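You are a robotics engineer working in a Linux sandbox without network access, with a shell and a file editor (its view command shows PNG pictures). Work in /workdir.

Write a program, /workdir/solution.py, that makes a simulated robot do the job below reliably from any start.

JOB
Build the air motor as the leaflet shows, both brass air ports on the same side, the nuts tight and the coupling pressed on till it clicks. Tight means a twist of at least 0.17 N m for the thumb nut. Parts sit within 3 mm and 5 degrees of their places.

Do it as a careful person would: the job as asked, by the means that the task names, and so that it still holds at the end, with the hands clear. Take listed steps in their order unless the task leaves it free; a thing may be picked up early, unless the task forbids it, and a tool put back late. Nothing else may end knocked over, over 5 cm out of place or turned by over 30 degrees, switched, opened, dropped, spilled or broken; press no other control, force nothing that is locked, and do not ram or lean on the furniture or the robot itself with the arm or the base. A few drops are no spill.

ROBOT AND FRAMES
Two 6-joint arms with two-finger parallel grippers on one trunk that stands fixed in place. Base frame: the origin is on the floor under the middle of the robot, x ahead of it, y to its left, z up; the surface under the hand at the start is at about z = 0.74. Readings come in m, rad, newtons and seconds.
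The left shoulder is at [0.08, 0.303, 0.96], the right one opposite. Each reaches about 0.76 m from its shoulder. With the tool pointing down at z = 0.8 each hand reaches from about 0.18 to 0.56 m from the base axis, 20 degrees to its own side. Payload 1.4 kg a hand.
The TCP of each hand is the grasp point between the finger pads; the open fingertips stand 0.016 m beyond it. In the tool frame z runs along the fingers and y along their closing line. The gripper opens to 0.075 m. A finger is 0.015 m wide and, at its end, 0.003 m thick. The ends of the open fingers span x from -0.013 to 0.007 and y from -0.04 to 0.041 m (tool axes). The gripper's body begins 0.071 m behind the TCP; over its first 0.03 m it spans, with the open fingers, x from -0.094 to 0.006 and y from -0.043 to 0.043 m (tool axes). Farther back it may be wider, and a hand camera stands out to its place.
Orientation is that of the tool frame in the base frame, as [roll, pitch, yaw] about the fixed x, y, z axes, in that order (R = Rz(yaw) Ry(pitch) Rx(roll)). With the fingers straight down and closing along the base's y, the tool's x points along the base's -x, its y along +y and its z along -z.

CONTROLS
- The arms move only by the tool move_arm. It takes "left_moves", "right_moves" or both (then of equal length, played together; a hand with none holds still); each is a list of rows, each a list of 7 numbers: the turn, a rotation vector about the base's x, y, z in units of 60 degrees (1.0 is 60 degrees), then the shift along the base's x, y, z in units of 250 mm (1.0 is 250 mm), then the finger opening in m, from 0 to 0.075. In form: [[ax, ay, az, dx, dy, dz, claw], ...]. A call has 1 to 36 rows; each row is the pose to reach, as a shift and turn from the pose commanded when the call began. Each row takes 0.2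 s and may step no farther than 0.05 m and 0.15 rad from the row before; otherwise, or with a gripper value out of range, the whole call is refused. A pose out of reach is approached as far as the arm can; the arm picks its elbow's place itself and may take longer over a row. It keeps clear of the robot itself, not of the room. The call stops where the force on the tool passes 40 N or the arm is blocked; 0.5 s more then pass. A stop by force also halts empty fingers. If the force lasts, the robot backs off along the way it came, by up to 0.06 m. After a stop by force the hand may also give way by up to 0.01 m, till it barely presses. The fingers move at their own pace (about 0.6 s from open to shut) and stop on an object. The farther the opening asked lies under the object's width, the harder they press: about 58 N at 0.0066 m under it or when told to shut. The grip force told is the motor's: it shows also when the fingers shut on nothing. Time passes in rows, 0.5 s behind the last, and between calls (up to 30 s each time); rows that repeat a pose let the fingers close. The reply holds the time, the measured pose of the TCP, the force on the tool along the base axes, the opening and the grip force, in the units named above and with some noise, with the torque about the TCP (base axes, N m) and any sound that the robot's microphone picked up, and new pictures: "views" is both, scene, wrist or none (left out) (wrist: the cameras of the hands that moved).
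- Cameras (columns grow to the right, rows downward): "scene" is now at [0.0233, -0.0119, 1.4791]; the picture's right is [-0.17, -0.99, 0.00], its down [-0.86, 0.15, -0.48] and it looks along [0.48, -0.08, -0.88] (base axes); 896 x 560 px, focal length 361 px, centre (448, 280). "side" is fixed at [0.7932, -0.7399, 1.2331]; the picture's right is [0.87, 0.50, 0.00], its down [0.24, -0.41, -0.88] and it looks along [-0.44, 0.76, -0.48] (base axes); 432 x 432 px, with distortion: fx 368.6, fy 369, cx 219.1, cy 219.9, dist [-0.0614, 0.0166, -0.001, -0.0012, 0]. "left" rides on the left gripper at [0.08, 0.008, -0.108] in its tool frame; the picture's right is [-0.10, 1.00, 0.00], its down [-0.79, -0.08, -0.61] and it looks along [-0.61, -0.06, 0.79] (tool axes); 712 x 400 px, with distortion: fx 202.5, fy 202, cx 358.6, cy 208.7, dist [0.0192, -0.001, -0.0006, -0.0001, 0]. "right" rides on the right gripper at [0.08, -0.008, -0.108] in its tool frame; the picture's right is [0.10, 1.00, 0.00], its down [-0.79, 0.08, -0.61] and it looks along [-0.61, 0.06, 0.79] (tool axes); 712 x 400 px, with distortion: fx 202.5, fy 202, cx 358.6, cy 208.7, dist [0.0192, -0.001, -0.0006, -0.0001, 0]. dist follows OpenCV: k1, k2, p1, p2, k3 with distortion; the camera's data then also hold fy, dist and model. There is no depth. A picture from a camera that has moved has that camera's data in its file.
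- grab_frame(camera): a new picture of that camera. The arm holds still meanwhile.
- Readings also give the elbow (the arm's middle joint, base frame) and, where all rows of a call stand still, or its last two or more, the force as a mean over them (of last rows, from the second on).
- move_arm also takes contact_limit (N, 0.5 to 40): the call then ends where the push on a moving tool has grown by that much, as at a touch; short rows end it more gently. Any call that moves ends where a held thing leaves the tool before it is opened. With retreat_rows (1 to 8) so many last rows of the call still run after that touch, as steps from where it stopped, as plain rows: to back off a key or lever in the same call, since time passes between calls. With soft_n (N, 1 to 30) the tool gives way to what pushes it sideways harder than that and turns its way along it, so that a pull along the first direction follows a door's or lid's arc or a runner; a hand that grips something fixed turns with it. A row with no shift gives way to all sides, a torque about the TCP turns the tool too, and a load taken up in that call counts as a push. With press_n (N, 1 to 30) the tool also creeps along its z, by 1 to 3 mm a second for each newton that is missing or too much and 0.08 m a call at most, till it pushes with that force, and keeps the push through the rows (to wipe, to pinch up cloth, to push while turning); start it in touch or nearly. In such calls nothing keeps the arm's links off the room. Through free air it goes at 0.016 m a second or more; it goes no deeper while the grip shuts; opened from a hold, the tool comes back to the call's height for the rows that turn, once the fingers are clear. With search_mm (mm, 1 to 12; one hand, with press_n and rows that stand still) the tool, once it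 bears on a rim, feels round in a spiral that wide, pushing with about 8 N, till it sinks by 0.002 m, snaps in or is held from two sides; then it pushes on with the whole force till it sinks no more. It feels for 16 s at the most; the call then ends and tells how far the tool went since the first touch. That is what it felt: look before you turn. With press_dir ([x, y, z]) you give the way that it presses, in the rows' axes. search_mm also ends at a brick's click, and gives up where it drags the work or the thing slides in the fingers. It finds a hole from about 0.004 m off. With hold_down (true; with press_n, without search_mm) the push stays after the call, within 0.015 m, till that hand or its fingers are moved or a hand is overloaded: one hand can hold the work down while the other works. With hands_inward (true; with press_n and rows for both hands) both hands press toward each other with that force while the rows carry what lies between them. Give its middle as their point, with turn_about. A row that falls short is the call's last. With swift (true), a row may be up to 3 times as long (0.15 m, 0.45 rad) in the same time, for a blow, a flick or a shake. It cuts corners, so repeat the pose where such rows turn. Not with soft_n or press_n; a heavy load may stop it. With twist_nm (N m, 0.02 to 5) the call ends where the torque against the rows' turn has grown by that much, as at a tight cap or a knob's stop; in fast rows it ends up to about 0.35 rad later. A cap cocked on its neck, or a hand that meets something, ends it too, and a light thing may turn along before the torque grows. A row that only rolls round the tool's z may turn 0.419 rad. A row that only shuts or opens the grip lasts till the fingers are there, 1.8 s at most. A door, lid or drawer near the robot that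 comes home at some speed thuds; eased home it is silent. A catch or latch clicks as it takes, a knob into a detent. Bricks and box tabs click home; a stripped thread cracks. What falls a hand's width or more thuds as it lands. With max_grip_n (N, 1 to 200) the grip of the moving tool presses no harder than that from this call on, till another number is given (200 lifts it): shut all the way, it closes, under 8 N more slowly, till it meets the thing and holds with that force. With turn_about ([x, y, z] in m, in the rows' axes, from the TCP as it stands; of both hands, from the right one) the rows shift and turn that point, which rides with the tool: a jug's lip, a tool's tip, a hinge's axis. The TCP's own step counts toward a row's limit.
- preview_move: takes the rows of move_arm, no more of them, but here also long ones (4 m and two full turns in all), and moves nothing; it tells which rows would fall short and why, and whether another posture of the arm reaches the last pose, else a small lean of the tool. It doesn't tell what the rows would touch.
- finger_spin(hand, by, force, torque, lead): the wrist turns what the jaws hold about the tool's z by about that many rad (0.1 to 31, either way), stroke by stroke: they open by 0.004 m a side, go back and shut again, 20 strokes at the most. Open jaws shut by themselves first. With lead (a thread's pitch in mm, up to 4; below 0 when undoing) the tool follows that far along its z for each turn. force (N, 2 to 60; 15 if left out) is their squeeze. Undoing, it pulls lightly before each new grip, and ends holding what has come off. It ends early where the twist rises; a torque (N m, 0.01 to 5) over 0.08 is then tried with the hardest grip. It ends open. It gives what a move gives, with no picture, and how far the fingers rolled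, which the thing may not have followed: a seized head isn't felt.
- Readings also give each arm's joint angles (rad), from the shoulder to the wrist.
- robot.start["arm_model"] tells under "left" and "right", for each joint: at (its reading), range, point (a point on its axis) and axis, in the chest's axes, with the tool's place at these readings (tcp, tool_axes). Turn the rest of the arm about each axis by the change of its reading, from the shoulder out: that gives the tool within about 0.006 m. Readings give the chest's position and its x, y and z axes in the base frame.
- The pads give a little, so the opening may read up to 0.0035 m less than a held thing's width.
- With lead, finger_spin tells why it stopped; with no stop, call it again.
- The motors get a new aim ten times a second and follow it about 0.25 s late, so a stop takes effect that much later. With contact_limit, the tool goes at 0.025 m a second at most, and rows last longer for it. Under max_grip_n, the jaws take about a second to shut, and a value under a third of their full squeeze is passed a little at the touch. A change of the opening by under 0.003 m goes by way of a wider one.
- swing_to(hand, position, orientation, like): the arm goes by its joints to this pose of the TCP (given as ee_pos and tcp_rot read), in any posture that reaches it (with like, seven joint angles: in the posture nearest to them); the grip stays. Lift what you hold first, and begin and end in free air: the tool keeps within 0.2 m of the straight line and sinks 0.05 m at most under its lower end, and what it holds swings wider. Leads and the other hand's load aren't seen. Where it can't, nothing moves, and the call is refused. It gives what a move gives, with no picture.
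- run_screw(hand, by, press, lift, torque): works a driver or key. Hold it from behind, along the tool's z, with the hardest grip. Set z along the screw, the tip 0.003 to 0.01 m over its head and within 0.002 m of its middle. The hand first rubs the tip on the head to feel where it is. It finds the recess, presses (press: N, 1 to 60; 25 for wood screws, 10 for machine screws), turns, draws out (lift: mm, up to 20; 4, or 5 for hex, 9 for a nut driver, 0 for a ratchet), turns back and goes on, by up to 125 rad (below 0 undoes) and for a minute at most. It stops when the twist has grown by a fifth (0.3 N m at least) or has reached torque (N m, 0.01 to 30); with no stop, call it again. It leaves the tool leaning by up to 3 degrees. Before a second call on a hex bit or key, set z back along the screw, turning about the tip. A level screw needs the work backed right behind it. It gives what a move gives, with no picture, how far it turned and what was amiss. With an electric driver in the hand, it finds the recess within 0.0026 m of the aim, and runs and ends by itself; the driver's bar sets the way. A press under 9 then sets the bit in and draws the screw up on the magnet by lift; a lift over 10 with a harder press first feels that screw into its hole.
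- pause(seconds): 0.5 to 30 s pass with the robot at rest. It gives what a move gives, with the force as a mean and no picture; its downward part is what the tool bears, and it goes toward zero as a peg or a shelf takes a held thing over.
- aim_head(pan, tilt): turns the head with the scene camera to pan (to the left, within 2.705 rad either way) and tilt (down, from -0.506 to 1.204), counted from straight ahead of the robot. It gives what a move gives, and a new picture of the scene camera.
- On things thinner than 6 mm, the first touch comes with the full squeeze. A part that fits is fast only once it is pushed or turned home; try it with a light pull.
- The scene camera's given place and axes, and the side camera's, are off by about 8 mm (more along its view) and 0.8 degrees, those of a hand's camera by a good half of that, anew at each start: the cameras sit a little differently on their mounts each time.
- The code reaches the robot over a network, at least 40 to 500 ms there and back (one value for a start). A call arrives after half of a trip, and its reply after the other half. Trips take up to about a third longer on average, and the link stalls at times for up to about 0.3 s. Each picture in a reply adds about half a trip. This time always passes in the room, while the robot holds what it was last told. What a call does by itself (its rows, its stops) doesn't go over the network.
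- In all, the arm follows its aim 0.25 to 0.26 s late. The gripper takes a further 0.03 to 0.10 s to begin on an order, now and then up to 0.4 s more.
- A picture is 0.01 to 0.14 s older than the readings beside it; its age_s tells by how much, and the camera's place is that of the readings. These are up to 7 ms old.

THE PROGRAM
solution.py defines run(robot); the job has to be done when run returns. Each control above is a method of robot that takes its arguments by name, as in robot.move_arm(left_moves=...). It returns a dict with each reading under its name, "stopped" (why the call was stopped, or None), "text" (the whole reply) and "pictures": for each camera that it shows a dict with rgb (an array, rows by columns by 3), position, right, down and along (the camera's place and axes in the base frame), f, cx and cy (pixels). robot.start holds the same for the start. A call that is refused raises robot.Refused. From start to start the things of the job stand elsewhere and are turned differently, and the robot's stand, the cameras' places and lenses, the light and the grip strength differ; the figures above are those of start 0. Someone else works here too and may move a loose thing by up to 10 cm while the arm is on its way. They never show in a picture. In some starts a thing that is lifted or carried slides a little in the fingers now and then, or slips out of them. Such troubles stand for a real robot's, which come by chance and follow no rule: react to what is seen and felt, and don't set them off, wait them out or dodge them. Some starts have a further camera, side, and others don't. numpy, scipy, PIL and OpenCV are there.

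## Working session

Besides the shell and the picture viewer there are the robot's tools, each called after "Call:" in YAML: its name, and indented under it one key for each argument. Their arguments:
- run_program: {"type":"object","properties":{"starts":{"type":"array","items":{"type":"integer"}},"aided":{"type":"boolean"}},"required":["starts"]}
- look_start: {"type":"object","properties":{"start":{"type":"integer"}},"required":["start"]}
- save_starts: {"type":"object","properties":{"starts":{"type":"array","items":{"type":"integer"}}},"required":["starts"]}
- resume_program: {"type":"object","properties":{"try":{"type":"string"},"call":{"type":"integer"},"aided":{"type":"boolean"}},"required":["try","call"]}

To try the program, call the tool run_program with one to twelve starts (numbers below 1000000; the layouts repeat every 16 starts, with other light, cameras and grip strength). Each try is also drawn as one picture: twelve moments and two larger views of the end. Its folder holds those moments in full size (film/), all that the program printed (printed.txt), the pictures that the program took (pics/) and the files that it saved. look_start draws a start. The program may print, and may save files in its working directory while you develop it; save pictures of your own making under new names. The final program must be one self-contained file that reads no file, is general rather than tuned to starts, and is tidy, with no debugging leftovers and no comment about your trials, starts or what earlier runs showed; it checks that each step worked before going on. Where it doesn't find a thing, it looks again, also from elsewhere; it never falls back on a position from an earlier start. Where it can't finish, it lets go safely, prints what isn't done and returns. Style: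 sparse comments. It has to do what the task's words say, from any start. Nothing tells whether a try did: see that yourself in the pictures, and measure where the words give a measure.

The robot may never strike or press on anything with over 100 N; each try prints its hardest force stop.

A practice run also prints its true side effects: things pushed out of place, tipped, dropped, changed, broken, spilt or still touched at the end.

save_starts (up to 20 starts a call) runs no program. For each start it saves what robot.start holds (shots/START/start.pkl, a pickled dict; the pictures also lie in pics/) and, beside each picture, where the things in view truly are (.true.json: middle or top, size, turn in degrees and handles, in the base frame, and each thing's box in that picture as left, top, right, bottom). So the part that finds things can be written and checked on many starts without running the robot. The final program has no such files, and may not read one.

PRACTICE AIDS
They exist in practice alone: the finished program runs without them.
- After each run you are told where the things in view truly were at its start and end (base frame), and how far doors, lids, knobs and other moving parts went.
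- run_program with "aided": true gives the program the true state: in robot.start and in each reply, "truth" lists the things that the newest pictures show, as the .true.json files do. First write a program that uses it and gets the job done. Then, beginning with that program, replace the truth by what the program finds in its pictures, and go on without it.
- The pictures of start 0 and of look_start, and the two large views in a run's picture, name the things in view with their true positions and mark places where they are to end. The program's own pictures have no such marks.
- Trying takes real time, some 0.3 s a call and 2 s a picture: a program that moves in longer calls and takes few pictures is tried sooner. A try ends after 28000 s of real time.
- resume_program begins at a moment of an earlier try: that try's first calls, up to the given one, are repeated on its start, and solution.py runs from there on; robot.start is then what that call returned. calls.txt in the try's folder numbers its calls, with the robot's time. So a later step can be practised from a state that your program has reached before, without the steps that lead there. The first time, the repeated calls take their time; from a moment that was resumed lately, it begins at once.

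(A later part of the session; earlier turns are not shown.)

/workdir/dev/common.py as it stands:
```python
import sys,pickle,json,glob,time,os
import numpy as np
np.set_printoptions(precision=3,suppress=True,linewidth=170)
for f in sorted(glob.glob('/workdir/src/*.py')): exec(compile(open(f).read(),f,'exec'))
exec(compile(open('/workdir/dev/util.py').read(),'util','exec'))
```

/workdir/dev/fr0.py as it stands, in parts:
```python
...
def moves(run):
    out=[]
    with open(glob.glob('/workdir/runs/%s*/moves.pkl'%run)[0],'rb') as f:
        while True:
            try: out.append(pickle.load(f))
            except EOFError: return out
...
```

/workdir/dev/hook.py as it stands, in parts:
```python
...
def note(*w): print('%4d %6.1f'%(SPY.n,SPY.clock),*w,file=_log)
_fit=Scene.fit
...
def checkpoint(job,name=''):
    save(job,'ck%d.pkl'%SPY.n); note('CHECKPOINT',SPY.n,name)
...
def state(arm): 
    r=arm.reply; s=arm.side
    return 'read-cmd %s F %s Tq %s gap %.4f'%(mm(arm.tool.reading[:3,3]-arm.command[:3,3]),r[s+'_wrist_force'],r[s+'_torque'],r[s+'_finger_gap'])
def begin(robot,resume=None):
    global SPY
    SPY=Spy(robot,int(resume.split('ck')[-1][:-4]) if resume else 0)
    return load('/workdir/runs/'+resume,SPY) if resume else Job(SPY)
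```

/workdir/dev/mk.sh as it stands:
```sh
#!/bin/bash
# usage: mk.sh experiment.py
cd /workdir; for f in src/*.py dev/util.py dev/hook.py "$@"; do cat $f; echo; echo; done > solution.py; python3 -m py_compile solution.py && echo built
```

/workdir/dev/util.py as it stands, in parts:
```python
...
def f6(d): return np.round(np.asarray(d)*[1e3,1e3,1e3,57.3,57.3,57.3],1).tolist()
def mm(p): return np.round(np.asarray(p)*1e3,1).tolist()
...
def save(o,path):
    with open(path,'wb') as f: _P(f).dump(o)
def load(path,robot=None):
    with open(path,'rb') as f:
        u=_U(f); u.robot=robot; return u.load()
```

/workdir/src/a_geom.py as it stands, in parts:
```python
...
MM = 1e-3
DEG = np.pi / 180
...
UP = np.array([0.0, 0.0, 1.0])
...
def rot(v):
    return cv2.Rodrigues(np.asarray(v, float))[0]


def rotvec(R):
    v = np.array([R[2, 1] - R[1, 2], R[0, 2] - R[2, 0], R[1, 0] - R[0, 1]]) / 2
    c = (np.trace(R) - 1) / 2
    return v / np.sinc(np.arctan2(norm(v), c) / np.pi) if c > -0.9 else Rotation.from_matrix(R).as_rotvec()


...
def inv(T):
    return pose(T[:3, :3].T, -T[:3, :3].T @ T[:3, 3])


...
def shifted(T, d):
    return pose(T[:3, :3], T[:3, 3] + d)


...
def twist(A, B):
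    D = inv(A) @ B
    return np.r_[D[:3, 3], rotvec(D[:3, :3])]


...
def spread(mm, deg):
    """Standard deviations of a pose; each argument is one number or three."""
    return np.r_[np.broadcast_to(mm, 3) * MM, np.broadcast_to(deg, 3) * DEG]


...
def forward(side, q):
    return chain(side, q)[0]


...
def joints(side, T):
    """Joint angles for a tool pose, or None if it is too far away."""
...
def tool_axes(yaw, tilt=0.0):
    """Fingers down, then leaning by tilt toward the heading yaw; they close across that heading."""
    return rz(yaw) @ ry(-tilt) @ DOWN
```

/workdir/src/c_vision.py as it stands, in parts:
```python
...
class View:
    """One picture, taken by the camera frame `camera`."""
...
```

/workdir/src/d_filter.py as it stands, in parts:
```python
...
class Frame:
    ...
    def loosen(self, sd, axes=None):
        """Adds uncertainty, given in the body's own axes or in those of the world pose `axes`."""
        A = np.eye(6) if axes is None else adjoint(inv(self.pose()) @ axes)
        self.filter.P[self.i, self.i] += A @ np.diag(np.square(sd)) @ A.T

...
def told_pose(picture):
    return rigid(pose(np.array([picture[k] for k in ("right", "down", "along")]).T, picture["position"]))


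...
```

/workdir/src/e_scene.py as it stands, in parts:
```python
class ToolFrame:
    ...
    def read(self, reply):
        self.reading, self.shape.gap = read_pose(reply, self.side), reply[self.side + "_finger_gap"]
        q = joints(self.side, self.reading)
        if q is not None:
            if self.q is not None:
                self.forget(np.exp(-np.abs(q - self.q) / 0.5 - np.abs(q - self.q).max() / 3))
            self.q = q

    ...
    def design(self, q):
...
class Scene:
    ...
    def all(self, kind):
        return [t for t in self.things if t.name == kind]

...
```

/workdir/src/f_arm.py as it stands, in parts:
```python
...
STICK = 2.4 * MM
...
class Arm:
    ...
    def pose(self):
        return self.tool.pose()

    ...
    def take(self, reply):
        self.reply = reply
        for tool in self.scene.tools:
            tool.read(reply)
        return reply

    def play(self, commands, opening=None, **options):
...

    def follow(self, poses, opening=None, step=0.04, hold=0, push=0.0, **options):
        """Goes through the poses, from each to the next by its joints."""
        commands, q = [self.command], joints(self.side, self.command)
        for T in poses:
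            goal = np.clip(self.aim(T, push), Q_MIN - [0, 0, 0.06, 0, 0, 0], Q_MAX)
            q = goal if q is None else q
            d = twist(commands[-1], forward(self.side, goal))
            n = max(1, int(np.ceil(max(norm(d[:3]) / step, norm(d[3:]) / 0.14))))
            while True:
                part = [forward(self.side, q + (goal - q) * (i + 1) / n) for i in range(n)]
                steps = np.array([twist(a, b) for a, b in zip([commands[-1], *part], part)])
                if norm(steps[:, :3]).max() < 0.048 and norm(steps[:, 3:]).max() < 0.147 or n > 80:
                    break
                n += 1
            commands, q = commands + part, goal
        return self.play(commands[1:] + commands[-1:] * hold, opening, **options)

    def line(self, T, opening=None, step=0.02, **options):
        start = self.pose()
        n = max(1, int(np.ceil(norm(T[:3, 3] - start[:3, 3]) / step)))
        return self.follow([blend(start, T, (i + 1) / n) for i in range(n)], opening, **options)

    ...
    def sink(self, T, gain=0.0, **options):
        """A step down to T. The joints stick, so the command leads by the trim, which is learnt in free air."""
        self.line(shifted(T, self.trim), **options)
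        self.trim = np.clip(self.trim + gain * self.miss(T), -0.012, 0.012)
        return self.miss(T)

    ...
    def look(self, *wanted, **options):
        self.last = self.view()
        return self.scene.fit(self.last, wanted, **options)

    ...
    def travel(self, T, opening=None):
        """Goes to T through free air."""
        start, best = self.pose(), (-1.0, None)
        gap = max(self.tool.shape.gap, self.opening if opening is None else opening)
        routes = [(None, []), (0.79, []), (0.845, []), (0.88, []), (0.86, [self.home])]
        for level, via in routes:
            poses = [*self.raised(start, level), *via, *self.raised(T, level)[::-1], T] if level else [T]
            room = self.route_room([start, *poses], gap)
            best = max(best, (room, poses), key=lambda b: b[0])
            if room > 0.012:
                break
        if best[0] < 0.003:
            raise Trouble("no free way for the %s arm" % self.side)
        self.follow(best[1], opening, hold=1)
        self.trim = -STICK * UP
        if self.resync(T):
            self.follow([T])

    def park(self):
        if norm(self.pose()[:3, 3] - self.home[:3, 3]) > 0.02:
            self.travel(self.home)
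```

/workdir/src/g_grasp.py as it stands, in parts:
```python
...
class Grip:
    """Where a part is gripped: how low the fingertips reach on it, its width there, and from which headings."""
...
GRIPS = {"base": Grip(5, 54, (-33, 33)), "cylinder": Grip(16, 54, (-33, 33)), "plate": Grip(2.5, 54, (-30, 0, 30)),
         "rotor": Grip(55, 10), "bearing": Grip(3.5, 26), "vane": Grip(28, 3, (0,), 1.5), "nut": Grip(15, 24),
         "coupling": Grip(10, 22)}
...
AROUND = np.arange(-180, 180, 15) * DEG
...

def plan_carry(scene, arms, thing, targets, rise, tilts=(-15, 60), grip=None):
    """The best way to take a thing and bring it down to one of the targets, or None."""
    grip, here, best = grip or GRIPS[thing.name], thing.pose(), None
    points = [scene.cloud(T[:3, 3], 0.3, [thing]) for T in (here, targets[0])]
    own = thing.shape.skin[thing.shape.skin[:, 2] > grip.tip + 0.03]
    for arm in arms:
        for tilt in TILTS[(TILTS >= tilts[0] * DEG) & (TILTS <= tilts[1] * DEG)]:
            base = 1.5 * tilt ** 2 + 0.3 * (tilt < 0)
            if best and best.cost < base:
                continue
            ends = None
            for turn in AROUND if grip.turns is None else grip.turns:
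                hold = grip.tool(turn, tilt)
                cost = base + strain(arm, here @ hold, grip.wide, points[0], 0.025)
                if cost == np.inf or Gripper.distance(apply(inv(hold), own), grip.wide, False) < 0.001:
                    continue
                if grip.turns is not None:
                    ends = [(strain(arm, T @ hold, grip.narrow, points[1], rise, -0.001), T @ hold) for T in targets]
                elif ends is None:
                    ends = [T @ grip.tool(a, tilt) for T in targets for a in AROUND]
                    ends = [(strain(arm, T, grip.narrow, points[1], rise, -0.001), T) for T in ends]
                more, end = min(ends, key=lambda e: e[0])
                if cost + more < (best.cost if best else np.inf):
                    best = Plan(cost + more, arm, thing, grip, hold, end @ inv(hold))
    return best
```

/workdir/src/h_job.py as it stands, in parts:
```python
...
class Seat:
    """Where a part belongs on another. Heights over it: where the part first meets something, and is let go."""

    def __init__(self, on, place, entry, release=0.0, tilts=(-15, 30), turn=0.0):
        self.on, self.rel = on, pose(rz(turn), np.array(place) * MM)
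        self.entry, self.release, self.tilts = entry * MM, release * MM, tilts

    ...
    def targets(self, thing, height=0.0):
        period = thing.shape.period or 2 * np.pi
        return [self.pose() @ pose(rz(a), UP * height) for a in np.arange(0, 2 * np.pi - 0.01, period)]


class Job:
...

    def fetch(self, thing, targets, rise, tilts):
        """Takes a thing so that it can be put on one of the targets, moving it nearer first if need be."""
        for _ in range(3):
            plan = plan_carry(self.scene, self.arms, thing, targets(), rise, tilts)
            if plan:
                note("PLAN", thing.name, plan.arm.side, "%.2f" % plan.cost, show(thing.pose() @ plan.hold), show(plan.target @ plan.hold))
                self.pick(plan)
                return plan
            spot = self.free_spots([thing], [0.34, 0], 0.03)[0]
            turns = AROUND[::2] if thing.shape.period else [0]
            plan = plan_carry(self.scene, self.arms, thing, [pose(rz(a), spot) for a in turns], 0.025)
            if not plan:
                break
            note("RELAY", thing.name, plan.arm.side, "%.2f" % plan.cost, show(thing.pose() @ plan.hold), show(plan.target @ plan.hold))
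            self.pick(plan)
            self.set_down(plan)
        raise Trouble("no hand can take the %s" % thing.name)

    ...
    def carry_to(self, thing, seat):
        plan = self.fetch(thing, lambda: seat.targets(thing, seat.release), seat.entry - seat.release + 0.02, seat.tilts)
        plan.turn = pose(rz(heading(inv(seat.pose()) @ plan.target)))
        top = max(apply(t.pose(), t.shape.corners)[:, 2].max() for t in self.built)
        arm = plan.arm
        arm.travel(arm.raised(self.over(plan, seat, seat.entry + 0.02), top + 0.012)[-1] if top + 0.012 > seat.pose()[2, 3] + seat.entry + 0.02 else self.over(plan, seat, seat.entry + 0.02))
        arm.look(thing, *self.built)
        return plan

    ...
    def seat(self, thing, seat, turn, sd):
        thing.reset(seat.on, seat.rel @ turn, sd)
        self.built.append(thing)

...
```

```bash
cd /workdir; python3 - <<'EOF'
exec(open('/workdir/dev/common.py').read())
for run in ['012_start0','012_start12']:
    f=open('runs/%s/moves.pkl'%run,'rb'); M=[]
    try:
        while 1: M.append(pickle.load(f))
    except EOFError: pass
    ns=sorted(int(p[-8:-4]) for p in glob.glob('runs/%s/raw*.png'%run)); js=[p for p in sorted(glob.glob('runs/%s/pics/*.json'%run)) if '000_' not in p and 'true' not in p]
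    for n,j in zip(ns,js):
        d=json.load(open(j)); side=j.split('_')[-1][:-5]; m=[m for m in M if m['n']<n and m['side']==side][-1]
        rel=inv(m['read'])@told_pose(d)
        print(n,side,d['age_s'],mm(rel[:3,3]))
EOF
```

```text
2 left 0.048 [79.4, 7.7, -106.1]
5 right 0.027 [80.3, -8.6, -107.5]
8 right 0.023 [79.7, -7.9, -107.4]
11 right 0.017 [79.5, -8.3, -107.4]
14 right 0.049 [79.9, -7.8, -107.5]
17 right 0.036 [80.0, -7.7, -107.0]
19 right 0.045 [80.2, -8.0, -107.2]
25 right 0.048 [79.7, -7.5, -107.2]
28 left 0.045 [79.6, 6.2, -108.5]
31 left 0.043 [79.9, 6.9, -106.7]
34 left 0.048 [79.8, 6.6, -105.7]
37 left 0.026 [80.0, 6.6, -106.3]
39 left 0.052 [78.9, 8.0, -106.4]
43 left 0.049 [79.0, 8.7, -106.6]
50 left 0.051 [78.9, 8.5, -106.5]
55 left 0.048 [79.0, 8.6, -106.6]
57 left 0.02 [78.9, 8.4, -106.3]
60 left 0.048 [78.9, 8.2, -106.3]
70 left 0.031 [79.0, 8.2, -106.3]
80 left 0.046 [79.1, 8.5, -106.4]
2 left 0.047 [80.3, 8.7, -105.8]
5 right 0.041 [79.7, -8.3, -107.2]
8 right 0.049 [79.5, -7.8, -107.2]
11 right 0.032 [79.5, -7.9, -107.2]
14 right 0.048 [79.4, -7.5, -107.5]
17 right 0.02 [79.3, -8.0, -107.2]
19 right 0.041 [80.1, -7.8, -107.3]
25 right 0.026 [80.4, -8.1, -107.0]
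28 left 0.044 [80.3, 8.2, -105.9]
31 left 0.036 [79.4, 8.6, -106.0]
34 left 0.025 [80.4, 8.6, -106.0]
37 left 0.016 [80.8, 8.0, -105.9]
39 left 0.032 [79.9, 8.7, -105.9]
43 left 0.028 [79.8, 8.4, -105.6]
50 left 0.037 [80.0, 8.6, -106.1]
55 left 0.017 [79.9, 8.2, -106.1]
57 left 0.048 [80.0, 8.9, -106.0]
60 left 0.047 [79.7, 8.2, -105.6]
70 left 0.02 [79.9, 8.3, -106.0]
80 left 0.047 [80.3, 9.0, -105.8]
```

```bash
cd /workdir; cat > dev/t6.py <<'EOF'
def probe(arm,tag=''):
    tool=arm.tool; f=arm.scene.filter; i=np.arange(28)[tool.WANDER]+tool.i.start
    f.P[i,i]+=(np.array([.2,.3,.5,1.5,1.5,1])*DEG)**2
    r=arm.robot.grab_frame(camera=arm.side); pic=r['pictures'][arm.side]
    if tag=='first': note(list(r.keys()),r['text'][:600])
    if arm.side+'_ee_pos' in r: arm.take(r)
    found=_fit(arm.scene,View(pic,arm.camera),(),extra=6)
    T,Rd=tool.pose(),tool.reading; e=tool.design(tool.q)@tool.errors[:16]/DEG
    note('PROBE',tag,'q',np.round(tool.q/DEG,1),'pitch %.1f'%(tool.q[1:4].sum()/DEG-180),'e',np.round(e,1),'ep %.2f'%e[1:4].sum(),'dp',mm(T[:3,3]-Rd[:3,3]),'dr',np.round(rotvec(T[:3,:3]@Rd[:3,:3].T)/DEG,1),len(found),'told',mm((inv(Rd)@told_pose(pic))[:3,3]),'Tq',arm.reply[arm.side+'_torque'])
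def run(robot):
    job=begin(robot,'012_start0/ck25.pkl'); sc=job.scene; arm=job.left; job.right.park()
    T=pose(tool_axes(90*DEG),[0.5249,0.0953,0.8315])
    arm.travel(T,0.048); probe(arm,'first')
    for i in range(2): arm.take(job.robot.pause(seconds=1)); probe(arm,'pause')
    q0=joints('left',arm.command)
    def go(dq,tag):
        arm.play([forward('left',q0+np.array(dq)*DEG)]); probe(arm,tag)
    for a in (-2,-4,-7,-10,-7,-4,-2,0,2,4,2,0,-2): go([0,0,0,a,0,0],'w%d'%a)
    for a in (2,4,2,0,-2,0): go([0,-3,a+3,0,0,0],'e%d'%a)
    for a in (3,6,3,0,-3,-6,-3,0): go([0,-3,3,0,a,0],'r%d'%a)
    for a in (-7,-14,-7,0): go([0,-3,3,0,0,a],'y%d'%a)
    for a in (-2,-4,-2,0): go([a,-3,3,0,0,0],'s%d'%a)
EOF
dev/mk.sh dev/t6.py
```

```text
built
```

Call:
resume_program:
  try: "012_start0"
  call: 25
  aided: true

```text
start 0: the program ran to its end; ended at 103 s after 78 calls; force stops 0; side effects: none; picture: runs/013_start0/film.png
truly, at the start (base frame, m): motor base middle [0.398, -0.231, 0.781], turned 7.0 degrees; motor cylinder middle [0.491, -0.011, 0.76], turned -147.0 degrees; slotted rotor middle [0.643, 0.226, 0.779], turned -76.0 degrees; end plate middle [0.235, -0.333, 0.747], turned 13.0 degrees; ball bearing middle [0.525, 0.145, 0.77], turned -90.0 degrees; ball bearing middle [0.525, 0.095, 0.77], turned -90.0 degrees; fibre vane middle [0.52, -0.2, 0.765], turned 0.0 degrees; fibre vane middle [0.52, -0.24, 0.765], turned 0.0 degrees; fibre vane middle [0.52, -0.28, 0.765], turned 0.0 degrees; fibre vane middle [0.52, -0.32, 0.765], turned 0.0 degrees; thumb nut middle [0.624, -0.144, 0.753], turned -10.0 degrees; thumb nut middle [0.628, -0.325, 0.753], turned -129.0 degrees; drive coupling middle [0.392, -0.086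, 0.756], turned 109.0 degrees
truly, at the end (base frame, m): motor base middle [0.303, 0.002, 0.781], turned 131.0 degrees; motor cylinder middle [0.491, -0.011, 0.76], turned -147.0 degrees; slotted rotor middle [0.643, 0.226, 0.779], turned -76.0 degrees; end plate middle [0.235, -0.333, 0.747], turned 13.0 degrees; ball bearing middle [0.525, 0.145, 0.77], turned -90.0 degrees; ball bearing middle [0.525, 0.095, 0.77], turned -90.0 degrees; fibre vane middle [0.52, -0.2, 0.765], turned 0.0 degrees; fibre vane middle [0.52, -0.24, 0.765], turned 0.0 degrees; fibre vane middle [0.52, -0.28, 0.765], turned 0.0 degrees; fibre vane middle [0.52, -0.32, 0.765], turned 0.0 degrees; thumb nut middle [0.624, -0.144, 0.753], turned -10.0 degrees; thumb nut middle [0.628, -0.325, 0.753], turned -129.0 degrees; drive coupling middle [0.392, -0.086, 0.756], turned 109.0 degrees; leaflet middle [0.788, -0.035, 0.873], turned -98.0 degrees
```

```bash
cd /workdir; cut -c1-250 runs/013_start0/dev.log | sed 's/, /,/g'
```

```text
  29   42.2 ['stopped','text','taken','truth','pictures'] taken
  29   42.2 PROBE first q [-18.1  65.5  40.   79.9  -1.  106.8] pitch 5.4 e [-0.   0.3 -0.6 -4.2  1.3  1.4] ep -4.50 dp [-5.6,-3.4,1.1] dr [-0.4 -4.9  1.2] 4 told [80.6,7.2,-106.1] Tq [0.02,0.04,0.04]
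  31   44.6 PROBE pause q [-18.2  65.5  40.1  79.7  -1.  106.8] pitch 5.4 e [ 0.   0.2 -0.6 -4.2  1.4  1.5] ep -4.60 dp [-5.5,-2.6,1.6] dr [-0.3 -5.1  1.3] 4 told [80.2,6.9,-106.4] Tq [0.02,0.0,-0.01]
  33   46.9 PROBE pause q [-18.2  65.5  40.1  79.7  -1.  106.8] pitch 5.4 e [ 0.   0.2 -0.6 -4.3  1.5  1.5] ep -4.66 dp [-5.6,-2.6,1.5] dr [-0.3 -5.2  1.3] 4 told [80.2,6.9,-106.4] Tq [0.05,0.01,-0.03]
  35   48.4 PROBE w-2 q [-18.3  65.3  40.6  77.3  -1.  106.9] pitch 3.3 e [ 0.2  0.2 -0.5 -4.2  1.4  1.5] ep -4.52 dp [-5.6,-1.6,1.9] dr [-0.4 -5.   1.5] 4 told [79.3,6.7,-106.1] Tq [0.0,0.06,-0.1]
  37   50.0 PROBE w-4 q [-18.1  65.6  40.5  75.5  -1.2 106.7] pitch 1.5 e [ 0.1  0.1 -0.4 -4.2  1.2  1.6] ep -4.52 dp [-6.2,-2.8,3.0] dr [-0.6 -4.9  1.5] 4 told [80.3,7.2,-106.2] Tq [0.03,0.04,-0.01]
  39   51.6 PROBE w-7 q [-18.2  66.4  38.6  73.5  -1.2 106.7] pitch -1.4 e [-0.   0.1 -0.6 -4.2  1.5  1.6] ep -4.67 dp [-5.5,-3.2,4.8] dr [-0.4 -5.1  1.5] 4 told [81.2,7.3,-107.1] Tq [0.02,-0.01,-0.07]
  41   53.0 PROBE w-10 q [-18.2  66.3  39.   70.4  -1.3 106.7] pitch -4.4 e [-0.   0.1 -0.4 -4.1  1.4  1.7] ep -4.38 dp [-6.9,-3.2,4.9] dr [-0.5 -4.8  1.6] 3 told [80.3,6.9,-106.1] Tq [-0.02,-0.03,0.01]
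  43   54.5 PROBE w-7 q [-18.2  66.   39.4  73.   -1.2 106.7] pitch -1.6 e [-0.1  0.3 -0.6 -4.   1.6  1.6] ep -4.34 dp [-6.5,-2.9,3.0] dr [-0.2 -4.9  1.4] 4 told [79.8,7.0,-105.6] Tq [0.02,0.05,-0.02]
  45   56.1 PROBE w-4 q [-18.2  66.1  39.2  76.   -1.  106.7] pitch 1.3 e [ 0.1  0.2 -0.6 -4.1  1.2  1.6] ep -4.40 dp [-6.0,-2.3,2.7] dr [-0.5 -4.8  1.6] 4 told [79.9,7.1,-106.2] Tq [0.0,0.06,0.02]
  47   57.7 PROBE w-2 q [-18.3  66.   39.4  77.9  -1.1 106.8] pitch 3.4 e [ 0.1  0.2 -0.5 -4.1  1.5  1.5] ep -4.43 dp [-6.1,-2.0,2.1] dr [-0.3 -4.9  1.4] 4 told [79.2,6.7,-106.3] Tq [-0.01,0.03,-0.06]
  49   59.5 PROBE w0 q [-18.1  65.7  39.9  79.7  -1.1 106.8] pitch 5.4 e [-0.   0.1 -0.3 -4.4  1.3  1.5] ep -4.54 dp [-6.5,-3.7,1.2] dr [-0.5 -5.   1.2] 4 told [80.6,7.2,-106.0] Tq [-0.02,0.05,0.02]
  51   61.3 PROBE w2 q [-18.2  66.   39.   82.1  -1.  106.7] pitch 7.2 e [-0.   0.1 -0.2 -4.4  1.6  1.6] ep -4.56 dp [-6.0,-2.5,0.2] dr [-0.1 -5.1  1.3] 4 told [80.4,7.1,-106.4] Tq [0.05,0.05,0.0]
  53   62.9 PROBE w4 q [-18.1  66.2  39.2  84.2  -1.2 106.7] pitch 9.5 e [ 0.  -0.1 -0.1 -4.6  1.4  1.5] ep -4.78 dp [-5.6,-2.7,0.4] dr [-0.3 -5.3  1.2] 4 told [80.2,6.8,-106.7] Tq [0.0,-0.02,-0.01]
  55   64.4 PROBE w2 q [-18.2  66.1  39.2  82.2  -1.1 106.7] pitch 7.5 e [ 0.  -0.1  0.2 -4.7  1.5  1.6] ep -4.66 dp [-6.0,-2.3,0.1] dr [-0.2 -5.2  1.4] 4 told [79.8,6.8,-106.1] Tq [-0.02,0.05,-0.06]
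  57   65.9 PROBE w0 q [-18.2  66.1  39.3  80.3  -1.  106.7] pitch 5.6 e [ 0.1 -0.1  0.  -4.6  1.4  1.6] ep -4.68 dp [-5.7,-2.2,1.6] dr [-0.4 -5.2  1.4] 4 told [80.2,6.5,-106.5] Tq [-0.05,-0.03,0.0]
  59   67.5 PROBE w-2 q [-18.1  65.8  40.2  77.5  -1.2 106.7] pitch 3.6 e [-0.1 -0.1 -0.1 -4.5  1.4  1.6] ep -4.74 dp [-6.0,-3.6,2.9] dr [-0.5 -5.2  1.3] 4 told [81.1,7.0,-106.8] Tq [0.07,0.01,0.01]
  61   69.0 PROBE e2 q [-18.1  63.4  44.9  79.7  -1.2 106.7] pitch 8.0 e [-0.1 -0.3 -0.3 -4.8  1.5  1.5] ep -5.45 dp [-3.2,-4.2,3.5] dr [-0.4 -6.   1.1] 4 told [80.8,6.1,-109.2] Tq [-0.02,-0.06,-0.07]
  63   70.8 PROBE e4 q [-18.3  63.3  46.   80.3  -1.1 106.6] pitch 9.5 e [ 0.1 -0.1  0.1 -5.   1.5  1.7] ep -5.01 dp [-4.1,-2.0,-0.6] dr [-0.3 -5.5  1.4] 4 told [79.3,6.4,-105.8] Tq [-0.03,0.06,-0.08]
  65   72.4 PROBE e2 q [-18.3  63.4  44.5  80.3  -1.  106.8] pitch 8.2 e [ 0.1 -0.1 -0.1 -4.8  1.5  1.6] ep -5.02 dp [-4.0,-1.7,1.0] dr [-0.3 -5.5  1.4] 4 told [79.2,6.3,-106.5] Tq [-0.04,0.03,-0.06]
  67   73.9 PROBE e0 q [-18.1  63.2  42.4  80.1  -1.1 106.7] pitch 5.8 e [ 0.  -0.1 -0.1 -4.7  1.2  1.6] ep -4.81 dp [-5.3,-3.0,1.6] dr [-0.6 -5.2  1.4] 4 told [80.4,7.3,-106.1] Tq [0.0,0.05,0.0]
  69   75.4 PROBE e-2 q [-18.1  63.3  41.   80.   -1.3 106.7] pitch 4.3 e [ 0.  -0.1 -0.  -4.6  1.4  1.6] ep -4.78 dp [-5.4,-2.5,2.1] dr [-0.4 -5.3  1.4] 4 told [80.0,6.8,-106.6] Tq [0.01,-0.04,-0.01]
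  71   76.9 PROBE e0 q [-18.2  62.4  43.4  79.5  -1.1 106.9] pitch 5.3 e [ 0.1 -0.1 -0.1 -4.7  1.3  1.6] ep -4.94 dp [-4.6,-2.3,2.3] dr [-0.5 -5.4  1.4] 4 told [80.0,6.8,-106.5] Tq [-0.02,-0.08,-0.03]
  73   78.5 PROBE r3 q [-18.2  62.5  43.1  79.5   1.9 106.8] pitch 5.1 e [ 0.1 -0.  -0.1 -4.8  1.3  1.6] ep -4.95 dp [-4.2,-2.6,1.9] dr [-0.6 -5.5  1.4] 3 told [80.0,6.9,-106.5] Tq [-0.06,-0.03,-0.01]
  75   80.2 PROBE r6 q [-18.   62.5  43.   79.6   4.8 106.9] pitch 5.1 e [-0.   0.2 -0.3 -4.7  1.3  1.5] ep -4.78 dp [-4.8,-3.7,1.4] dr [-0.5 -5.4  1.2] 4 told [81.8,7.6,-106.5] Tq [0.06,0.01,0.04]
  77   81.7 PROBE r3 q [-18.1  62.9  42.3  80.2   2.  107. ] pitch 5.4 e [ 0.   0.1 -0.3 -4.6  1.4  1.5] ep -4.81 dp [-4.6,-2.9,1.6] dr [-0.4 -5.4  1.3] 3 told [80.2,6.7,-106.7] Tq [0.05,0.02,0.0]
  79   83.1 PROBE r0 q [-18.1  62.5  43.6  79.3  -0.9 106.9] pitch 5.4 e [ 0.   0.1 -0.4 -4.6  1.4  1.5] ep -4.81 dp [-4.8,-2.7,1.6] dr [-0.4 -5.3  1.3] 4 told [80.1,6.8,-106.1] Tq [0.05,0.0,0.03]
  81   84.7 PROBE r-3 q [-18.3  62.5  43.5  79.2  -4.  106.9] pitch 5.2 e [ 0.1  0.2 -0.5 -4.5  1.5  1.6] ep -4.80 dp [-4.5,-1.7,1.4] dr [-0.3 -5.2  1.5] 4 told [79.3,6.4,-106.2] Tq [0.08,-0.03,-0.02]
  83   86.3 PROBE r-6 q [-18.   62.9  42.9  79.7  -7.  106.6] pitch 5.4 e [-0.1 -0.1 -0.1 -4.7  1.5  1.6] ep -4.97 dp [-5.7,-4.0,1.9] dr [-0.3 -5.3  1.3] 5 told [80.4,7.1,-107.0] Tq [0.09,-0.06,0.05]
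  85   88.0 PROBE r-3 q [-18.4  62.7  43.1  79.6  -4.  106.7] pitch 5.3 e [ 0.2 -0.1 -0.1 -4.7  1.4  1.7] ep -4.88 dp [-4.6,-1.6,2.0] dr [-0.4 -5.3  1.6] 4 told [79.1,6.1,-106.6] Tq [-0.09,-0.02,0.03]
  87   89.6 PROBE r0 q [-18.3  62.8  42.7  79.8  -1.3 106.8] pitch 5.3 e [ 0.2 -0.  -0.2 -4.7  1.4  1.5] ep -4.90 dp [-4.5,-2.0,2.1] dr [-0.5 -5.4  1.5] 4 told [79.2,6.1,-106.7] Tq [-0.03,-0.02,0.05]
  89   91.2 PROBE y-7 q [-18.4  62.9  42.3  80.   -1.1  99.9] pitch 5.3 e [ 0.2  0.1 -0.1 -4.7  1.5  1.6] ep -4.77 dp [-4.7,-1.8,0.4] dr [-0.3 -5.3  1.6] 4 told [78.7,6.5,-106.1] Tq [-0.05,0.07,-0.06]
  91   92.9 PROBE y-14 q [-18.1  63.   42.5  79.9  -1.1  93. ] pitch 5.4 e [-0.1  0.  -0.3 -4.7  1.5  1.7] ep -4.92 dp [-5.2,-4.2,1.0] dr [-0.4 -5.3  1.4] 4 told [80.6,7.1,-106.4] Tq [0.02,0.04,0.08]
  93   94.4 PROBE y-7 q [-18.2  63.   42.4  79.9  -1.   99.6] pitch 5.3 e [-0.1  0.1 -0.3 -4.6  1.9  1.8] ep -4.83 dp [-5.0,-3.0,0.7] dr [ 0.  -5.4  1.4] 4 told [79.6,7.0,-106.2] Tq [0.03,0.0,-0.03]
  95   96.0 PROBE y0 q [-18.2  63.   42.7  79.8  -0.9 106.8] pitch 5.5 e [ 0.  -0.  -0.3 -4.6  1.4  1.6] ep -4.94 dp [-4.9,-2.7,2.3] dr [-0.5 -5.4  1.3] 4 told [80.0,6.9,-106.6] Tq [-0.06,-0.04,-0.08]
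  97   97.6 PROBE s-2 q [-20.2  63.   42.3  80.2  -1.  106.9] pitch 5.5 e [ 0.2  0.1 -0.4 -4.6  1.4  1.5] ep -4.89 dp [-4.5,-2.3,1.7] dr [-0.6 -5.3  1.4] 4 told [79.7,6.8,-106.6] Tq [0.0,-0.06,-0.01]
  99   99.1 PROBE s-4 q [-22.2  62.7  42.9  79.9  -0.9 106.8] pitch 5.4 e [ 0.1 -0.  -0.1 -4.8  1.5  1.8] ep -4.93 dp [-4.8,-3.0,1.3] dr [-0.7 -5.3  1.6] 5 told [79.8,6.5,-106.2] Tq [0.02,0.01,0.04]
 101  100.8 PROBE s-2 q [-20.4  63.4  41.5  80.7  -1.  106.8] pitch 5.5 e [-0.  -0.1 -0.1 -4.6  1.3  1.6] ep -4.83 dp [-5.8,-3.7,2.0] dr [-0.7 -5.2  1.3] 4 told [79.9,7.3,-106.3] Tq [0.03,-0.04,0.02]
 103  102.5 PROBE s0 q [-18.3  63.1  42.3  80.   -1.  106.9] pitch 5.4 e [-0.2 -0.1 -0.2 -4.7  1.6  1.8] ep -4.95 dp [-5.1,-3.4,1.9] dr [-0.3 -5.4  1.3] 4 told [80.1,6.9,-106.5] Tq [0.02,0.0,0.05]
```

```bash
cd /workdir; cat > dev/t7.py <<'EOF'
def run(robot):
    job=begin(robot,'012_start0/ck25.pkl'); arm=job.left; r=job.robot; job.right.park()
    T=pose(tool_axes(-45*DEG),[0.33,0.10,0.87])
    arm.travel(T,0.048); arm.take(r.pause(seconds=2))
    M=inv(arm.tool.reading)@told_pose(r.grab_frame(camera='left')['pictures']['left'])
    def trace(tag,pics=2):
        c=arm.command[:3,3]; out=[mm(arm.tool.reading[:3,3]-c)]
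        for i in range(pics): out.append(mm((told_pose(r.grab_frame(camera='left')['pictures']['left'])@inv(M))[:3,3]-c))
        for i in range(2): arm.take(r.pause(seconds=0.5)); out.append(mm(arm.tool.reading[:3,3]-c))
        note(tag,*out)
    for hold in (0,2,5):
        for i in range(8):
            arm.play([shifted(arm.command,[0,0,-0.0015])]*(1+hold)); trace('step hold%d'%hold,2 if i<4 else 0)
    for hold in (0,3):
        for s in (1,-1):
            arm.play([shifted(arm.command,np.array([0.02,0.02,0.02])*s*k) for k in [1,2,3]+[3]*hold]); trace('fast hold%d'%hold,3)
    for s in (1,-1):
        arm.play([shifted(arm.command,np.array([0.02,0.02,0.02])*s*k) for k in [0.5,1.5,2.4,2.85,3]]); trace('eased',3)
EOF
dev/mk.sh dev/t7.py
```

```text
built
```

Call:
resume_program:
  try: "012_start0"
  call: 25
  aided: false

```text
start 0: the program ran to its end; ended at 160 s after 136 calls; force stops 0; side effects: none; picture: runs/014_start0/film.png
truly, at the start (base frame, m): motor base middle [0.398, -0.231, 0.781], turned 7.0 degrees; motor cylinder middle [0.491, -0.011, 0.76], turned -147.0 degrees; slotted rotor middle [0.643, 0.226, 0.779], turned -76.0 degrees; end plate middle [0.235, -0.333, 0.747], turned 13.0 degrees; ball bearing middle [0.525, 0.145, 0.77], turned -90.0 degrees; ball bearing middle [0.525, 0.095, 0.77], turned -90.0 degrees; fibre vane middle [0.52, -0.2, 0.765], turned 0.0 degrees; fibre vane middle [0.52, -0.24, 0.765], turned 0.0 degrees; fibre vane middle [0.52, -0.28, 0.765], turned 0.0 degrees; fibre vane middle [0.52, -0.32, 0.765], turned 0.0 degrees; thumb nut middle [0.624, -0.144, 0.753], turned -10.0 degrees; thumb nut middle [0.628, -0.325, 0.753], turned -129.0 degrees; drive coupling middle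 [0.392, -0.086, 0.756], turned 109.0 degrees
truly, at the end (base frame, m): motor base middle [0.303, 0.002, 0.781], turned 131.0 degrees; motor cylinder middle [0.491, -0.011, 0.76], turned -147.0 degrees; slotted rotor middle [0.643, 0.226, 0.779], turned -76.0 degrees; end plate middle [0.235, -0.333, 0.747], turned 13.0 degrees; ball bearing middle [0.525, 0.145, 0.77], turned -90.0 degrees; ball bearing middle [0.525, 0.095, 0.77], turned -90.0 degrees; fibre vane middle [0.52, -0.2, 0.765], turned 0.0 degrees; fibre vane middle [0.52, -0.24, 0.765], turned 0.0 degrees; fibre vane middle [0.52, -0.28, 0.765], turned 0.0 degrees; fibre vane middle [0.52, -0.32, 0.765], turned 0.0 degrees; thumb nut middle [0.624, -0.144, 0.753], turned -10.0 degrees; thumb nut middle [0.628, -0.325, 0.753], turned -129.0 degrees; drive coupling middle [0.392, -0.086, 0.756], turned 109.0 degrees
```

```bash
cd /workdir; cut -c1-250 runs/014_start0/dev.log | sed 's/, /,/g'
```

```text
  34   47.0 step hold0 [0.4,0.4,1.7] [0.4,-0.5,2.0] [0.6,0.0,1.9] [0.4,0.3,1.8] [0.4,0.3,1.7]
  39   50.4 step hold0 [0.9,-0.6,2.2] [1.2,-0.9,2.4] [1.5,-0.6,2.5] [1.1,-0.2,2.2] [1.1,-0.1,2.2]
  44   53.8 step hold0 [1.3,0.1,2.6] [1.5,-0.3,3.2] [1.5,-0.3,3.2] [1.2,0.1,2.6] [1.2,0.1,2.5]
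  49   57.3 step hold0 [0.6,0.0,2.0] [1.1,-0.2,2.5] [1.1,-0.2,2.5] [0.6,0.0,2.1] [0.5,0.0,2.0]
  52   60.4 step hold0 [0.2,-0.3,1.4] [0.4,0.1,1.2] [0.4,0.1,1.2]
  55   63.5 step hold0 [0.7,0.0,1.4] [0.7,0.1,1.4] [0.7,0.1,1.4]
  58   66.5 step hold0 [0.6,-0.1,2.1] [0.6,0.0,2.1] [0.5,0.0,2.1]
  61   69.7 step hold0 [0.7,-0.2,2.0] [0.8,-0.2,2.1] [0.8,-0.2,2.0]
  66   73.6 step hold2 [1.0,-0.4,3.1] [1.2,-0.8,3.4] [1.2,-0.8,3.4] [1.0,-0.4,3.1] [0.9,-0.3,3.1]
  71   77.5 step hold2 [0.9,-0.4,2.7] [1.1,-0.7,3.0] [1.1,-0.7,3.0] [0.9,-0.3,2.6] [0.9,-0.3,2.6]
  76   81.3 step hold2 [1.0,-0.5,2.7] [1.3,-0.8,3.0] [1.3,-0.8,3.0] [0.9,-0.5,2.7] [0.9,-0.5,2.6]
  81   85.1 step hold2 [0.9,-0.4,2.3] [1.3,-0.8,2.6] [1.3,-0.8,2.6] [0.9,-0.4,2.3] [0.8,-0.4,2.3]
  84   88.6 step hold2 [0.8,-0.1,1.9] [0.7,-0.1,1.9] [0.7,-0.1,1.8]
  87   92.1 step hold2 [0.8,-0.5,1.7] [0.8,-0.4,1.7] [0.8,-0.4,1.7]
  90   95.6 step hold2 [1.0,-0.4,2.7] [1.0,-0.4,2.7] [0.9,-0.4,2.7]
  93   99.1 step hold2 [0.5,0.1,2.0] [0.5,0.1,1.9] [0.5,0.1,1.9]
  98  103.6 step hold5 [0.4,0.4,1.9] [0.7,0.0,2.3] [0.7,0.0,2.3] [0.4,0.4,1.9] [0.4,0.4,1.9]
 103  108.0 step hold5 [0.9,0.1,2.3] [1.1,-0.0,2.7] [1.1,-0.0,2.7] [0.9,0.1,2.3] [0.9,0.1,2.3]
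 108  112.5 step hold5 [0.9,-0.3,2.1] [1.0,-0.7,2.6] [1.0,-0.7,2.6] [0.8,-0.3,2.1] [0.8,-0.3,2.1]
 113  117.1 step hold5 [1.1,-0.3,1.8] [1.4,-1.0,2.2] [1.4,-1.0,2.2] [1.1,-0.3,1.8] [1.0,-0.3,1.8]
 116  121.2 step hold5 [1.2,-0.7,2.6] [1.2,-0.7,2.6] [1.2,-0.7,2.5]
 119  125.2 step hold5 [0.3,0.4,2.1] [0.3,0.4,2.1] [0.2,0.4,2.1]
 122  129.3 step hold5 [0.7,0.0,1.7] [0.6,0.0,1.7] [0.6,0.0,1.7]
 125  133.4 step hold5 [0.8,-0.2,2.3] [0.8,-0.2,2.3] [0.8,-0.2,2.3]
 131  137.4 fast hold0 [-0.5,-1.3,2.0] [-0.1,-0.7,2.1] [0.1,-0.6,2.1] [0.1,-0.6,2.1] [0.1,-0.6,1.7] [0.1,-0.6,1.7]
 137  141.5 fast hold0 [2.2,-0.9,3.3] [2.5,-1.0,2.3] [2.2,-1.3,2.5] [2.3,-1.1,2.6] [1.9,-0.9,2.3] [1.9,-0.9,2.3]
 143  146.1 fast hold3 [0.5,-0.8,0.5] [0.9,-1.2,0.7] [0.9,-1.2,0.7] [0.9,-1.2,0.7] [0.5,-0.8,0.5] [0.6,-0.8,0.5]
 149  150.7 fast hold3 [2.7,0.3,1.3] [2.9,0.1,1.4] [2.9,0.1,1.4] [2.9,0.1,1.4] [2.6,0.3,1.2] [2.6,0.4,1.2]
 155  155.4 eased [-0.6,-1.3,-0.6] [-0.4,-1.9,-0.2] [-0.4,-1.9,-0.1] [-0.4,-1.9,-0.1] [-0.5,-1.6,-0.4] [-0.5,-1.6,-0.4]
 161  159.9 eased [1.3,0.7,2.2] [1.6,0.4,2.9] [1.6,0.5,2.9] [1.6,0.5,2.9] [1.4,0.8,2.2] [1.4,0.8,2.2]
```

```bash
cd /workdir; python3 - <<'EOF'
import re
p='src/f_arm.py'; s=open(p).read()
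s=s.replace("def follow(self, poses, opening=None, step=0.04, hold=0,","def follow(self, poses, opening=None, step=0.04, hold=2,")
s=s.replace("self.follow(best[1], opening, hold=1)","self.follow(best[1], opening, hold=4)")
open(p,'w').write(s)
p='src/g_grasp.py'; s=open(p).read()
s=s.replace("tilts=(-15, 60), grip=None):","tilts=(-15, 60), grip=None, headings=AROUND):")
s=s.replace("for T in targets for a in AROUND]","for T in targets for a in headings]")
open(p,'w').write(s)
p='src/h_job.py'; s=open(p).read()
s=s.replace("tilts=(-15, 30), turn=0.0):","tilts=(-15, 30), turn=0.0, headings=AROUND):")
s=s.replace("self.entry, self.release, self.tilts = entry * MM, release * MM, tilts","self.entry, self.release, self.tilts, self.headings = entry * MM, release * MM, tilts, headings")
s=s.replace("def fetch(self, thing, targets, rise, tilts):","def fetch(self, thing, targets, rise, tilts, headings=AROUND):")
s=s.replace("thing, targets(), rise, tilts)\n","thing, targets(), rise, tilts, None, headings)\n")
s=s.replace("seat.entry - seat.release + 0.02, seat.tilts)","seat.entry - seat.release + 0.02, seat.tilts, seat.headings)")
open(p,'w').write(s)
EOF
cat > dev/t8.py <<'EOF'
def run(robot):
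    job=begin(robot,'012_start12/ck25.pkl'); sc=job.scene
    self=job; thing=sc.all('bearing')[1]; seat=Seat(job.base,[0,0,8],8,4,headings=[0,np.pi])
    GRIPS['bearing']=Grip(4.5,26)
    plan=self.carry_to(thing,seat); arm=plan.arm; checkpoint(job,'held'); save(plan.turn,'turn.pkl')
    def at(h,off=(0,0),r=(0,0,0)): return seat.pose()@plan.turn@pose(rot(np.array(r)*DEG),[off[0]*MM,off[1]*MM,h*MM])@inv(thing.rel)
    def rep(tag):
        T=inv(seat.pose()@plan.turn)@thing.pose(); note('  ',tag,f6(twist(np.eye(4),T)),state(arm))
    def S(poses,push): arm.follow([shifted(T,arm.trim*[1,1,0]) for T in poses],push=push)
    for k,(off,how) in enumerate([((0,0),'twist'),((0,0),'circle'),((0,0),'tilt'),((.8,0),'twist'),((-.8,0),'twist'),((0,.8),'circle'),((0,-.8),'circle')]):
        arm.line(at(24)); arm.trim=-STICK*UP; arm.sink(at(17,off),0.8); arm.sink(at(13,off),0.6); job.base.loosen(spread([.5,.5,0],[0,0,.5])); thing.loosen(spread(.2,1)); arm.look(thing,job.base)
        arm.sink(at(11,off),.5); arm.sink(at(9.5,off),.5); rep('TRIAL %s %s above'%(off,how))
        arm.sink(at(4.5,off),step=0.002); rep('down')
        for push in (2,4):
            if how=='twist': S([at(4.5,off,(0,0,a)) for a in (0,4,8,4,0,-4,-8,-4,0)],push)
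            if how=='circle': S([at(4.5,np.array(off)+r*np.array([np.cos(a),np.sin(a)])) for a,r in zip(np.arange(13)*np.pi/3,[1,2,3,3,3,3,3,3,3,3,2,1,0])],push)
            if how=='tilt': S([at(4.5,off,(r*np.cos(a),r*np.sin(a),0)) for a,r in zip(np.arange(13)*np.pi/3,[1,2,2,2,2,2,2,2,2,2,2,1,0])],push)
            rep('%s %d'%(how,push))
        job.base.loosen(spread([.5,.5,0],[0,0,.5])); thing.loosen(spread(.2,1)); arm.look(thing,job.base); rep('seen')
EOF
dev/mk.sh dev/t8.py
```

```text
built
```

Call:
resume_program:
  try: "012_start12"
  call: 25
  aided: true

```text
start 12: the program ran to its end; ended at 182 s after 84 calls; force stops 0; side effects: vm base is still touched; vm bearing1 is still touched; picture: runs/015_start12/film.png
truly, at the start (base frame, m): motor base middle [0.499, 0.009, 0.781], turned -44.0 degrees; motor cylinder middle [0.289, 0.104, 0.76], turned 127.0 degrees; slotted rotor middle [0.39, 0.257, 0.779], turned -169.0 degrees; end plate middle [0.421, -0.207, 0.747], turned -56.0 degrees; ball bearing middle [0.525, 0.195, 0.77], turned -90.0 degrees; ball bearing middle [0.525, 0.146, 0.77], turned -91.0 degrees; fibre vane middle [0.52, -0.15, 0.765], turned 0.0 degrees; fibre vane middle [0.52, -0.19, 0.765], turned 0.0 degrees; fibre vane middle [0.52, -0.23, 0.765], turned 0.0 degrees; fibre vane middle [0.52, -0.27, 0.765], turned 0.0 degrees; thumb nut middle [0.587, -0.023, 0.753], turned 18.0 degrees; thumb nut middle [0.584, -0.184, 0.753], turned -39.0 degrees; drive coupling middle [0.397, 0.091, 0.756], turned 20.0 degrees
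truly, at the end (base frame, m): motor base middle [0.281, -0.039, 0.781], turned 130.0 degrees; motor cylinder middle [0.289, 0.104, 0.76], turned 127.0 degrees; slotted rotor middle [0.39, 0.257, 0.779], turned -169.0 degrees; end plate middle [0.421, -0.207, 0.747], turned -56.0 degrees; ball bearing middle [0.525, 0.195, 0.77], turned -90.0 degrees; ball bearing middle [0.279, -0.04, 0.757], turned -36.0 degrees; fibre vane middle [0.52, -0.15, 0.765], turned 0.0 degrees; fibre vane middle [0.52, -0.19, 0.765], turned 0.0 degrees; fibre vane middle [0.52, -0.23, 0.765], turned 0.0 degrees; fibre vane middle [0.52, -0.27, 0.765], turned 0.0 degrees; thumb nut middle [0.587, -0.023, 0.753], turned 18.0 degrees; thumb nut middle [0.584, -0.184, 0.753], turned -39.0 degrees; drive coupling middle [0.397, 0.091, 0.756], turned 20.0 degrees
```

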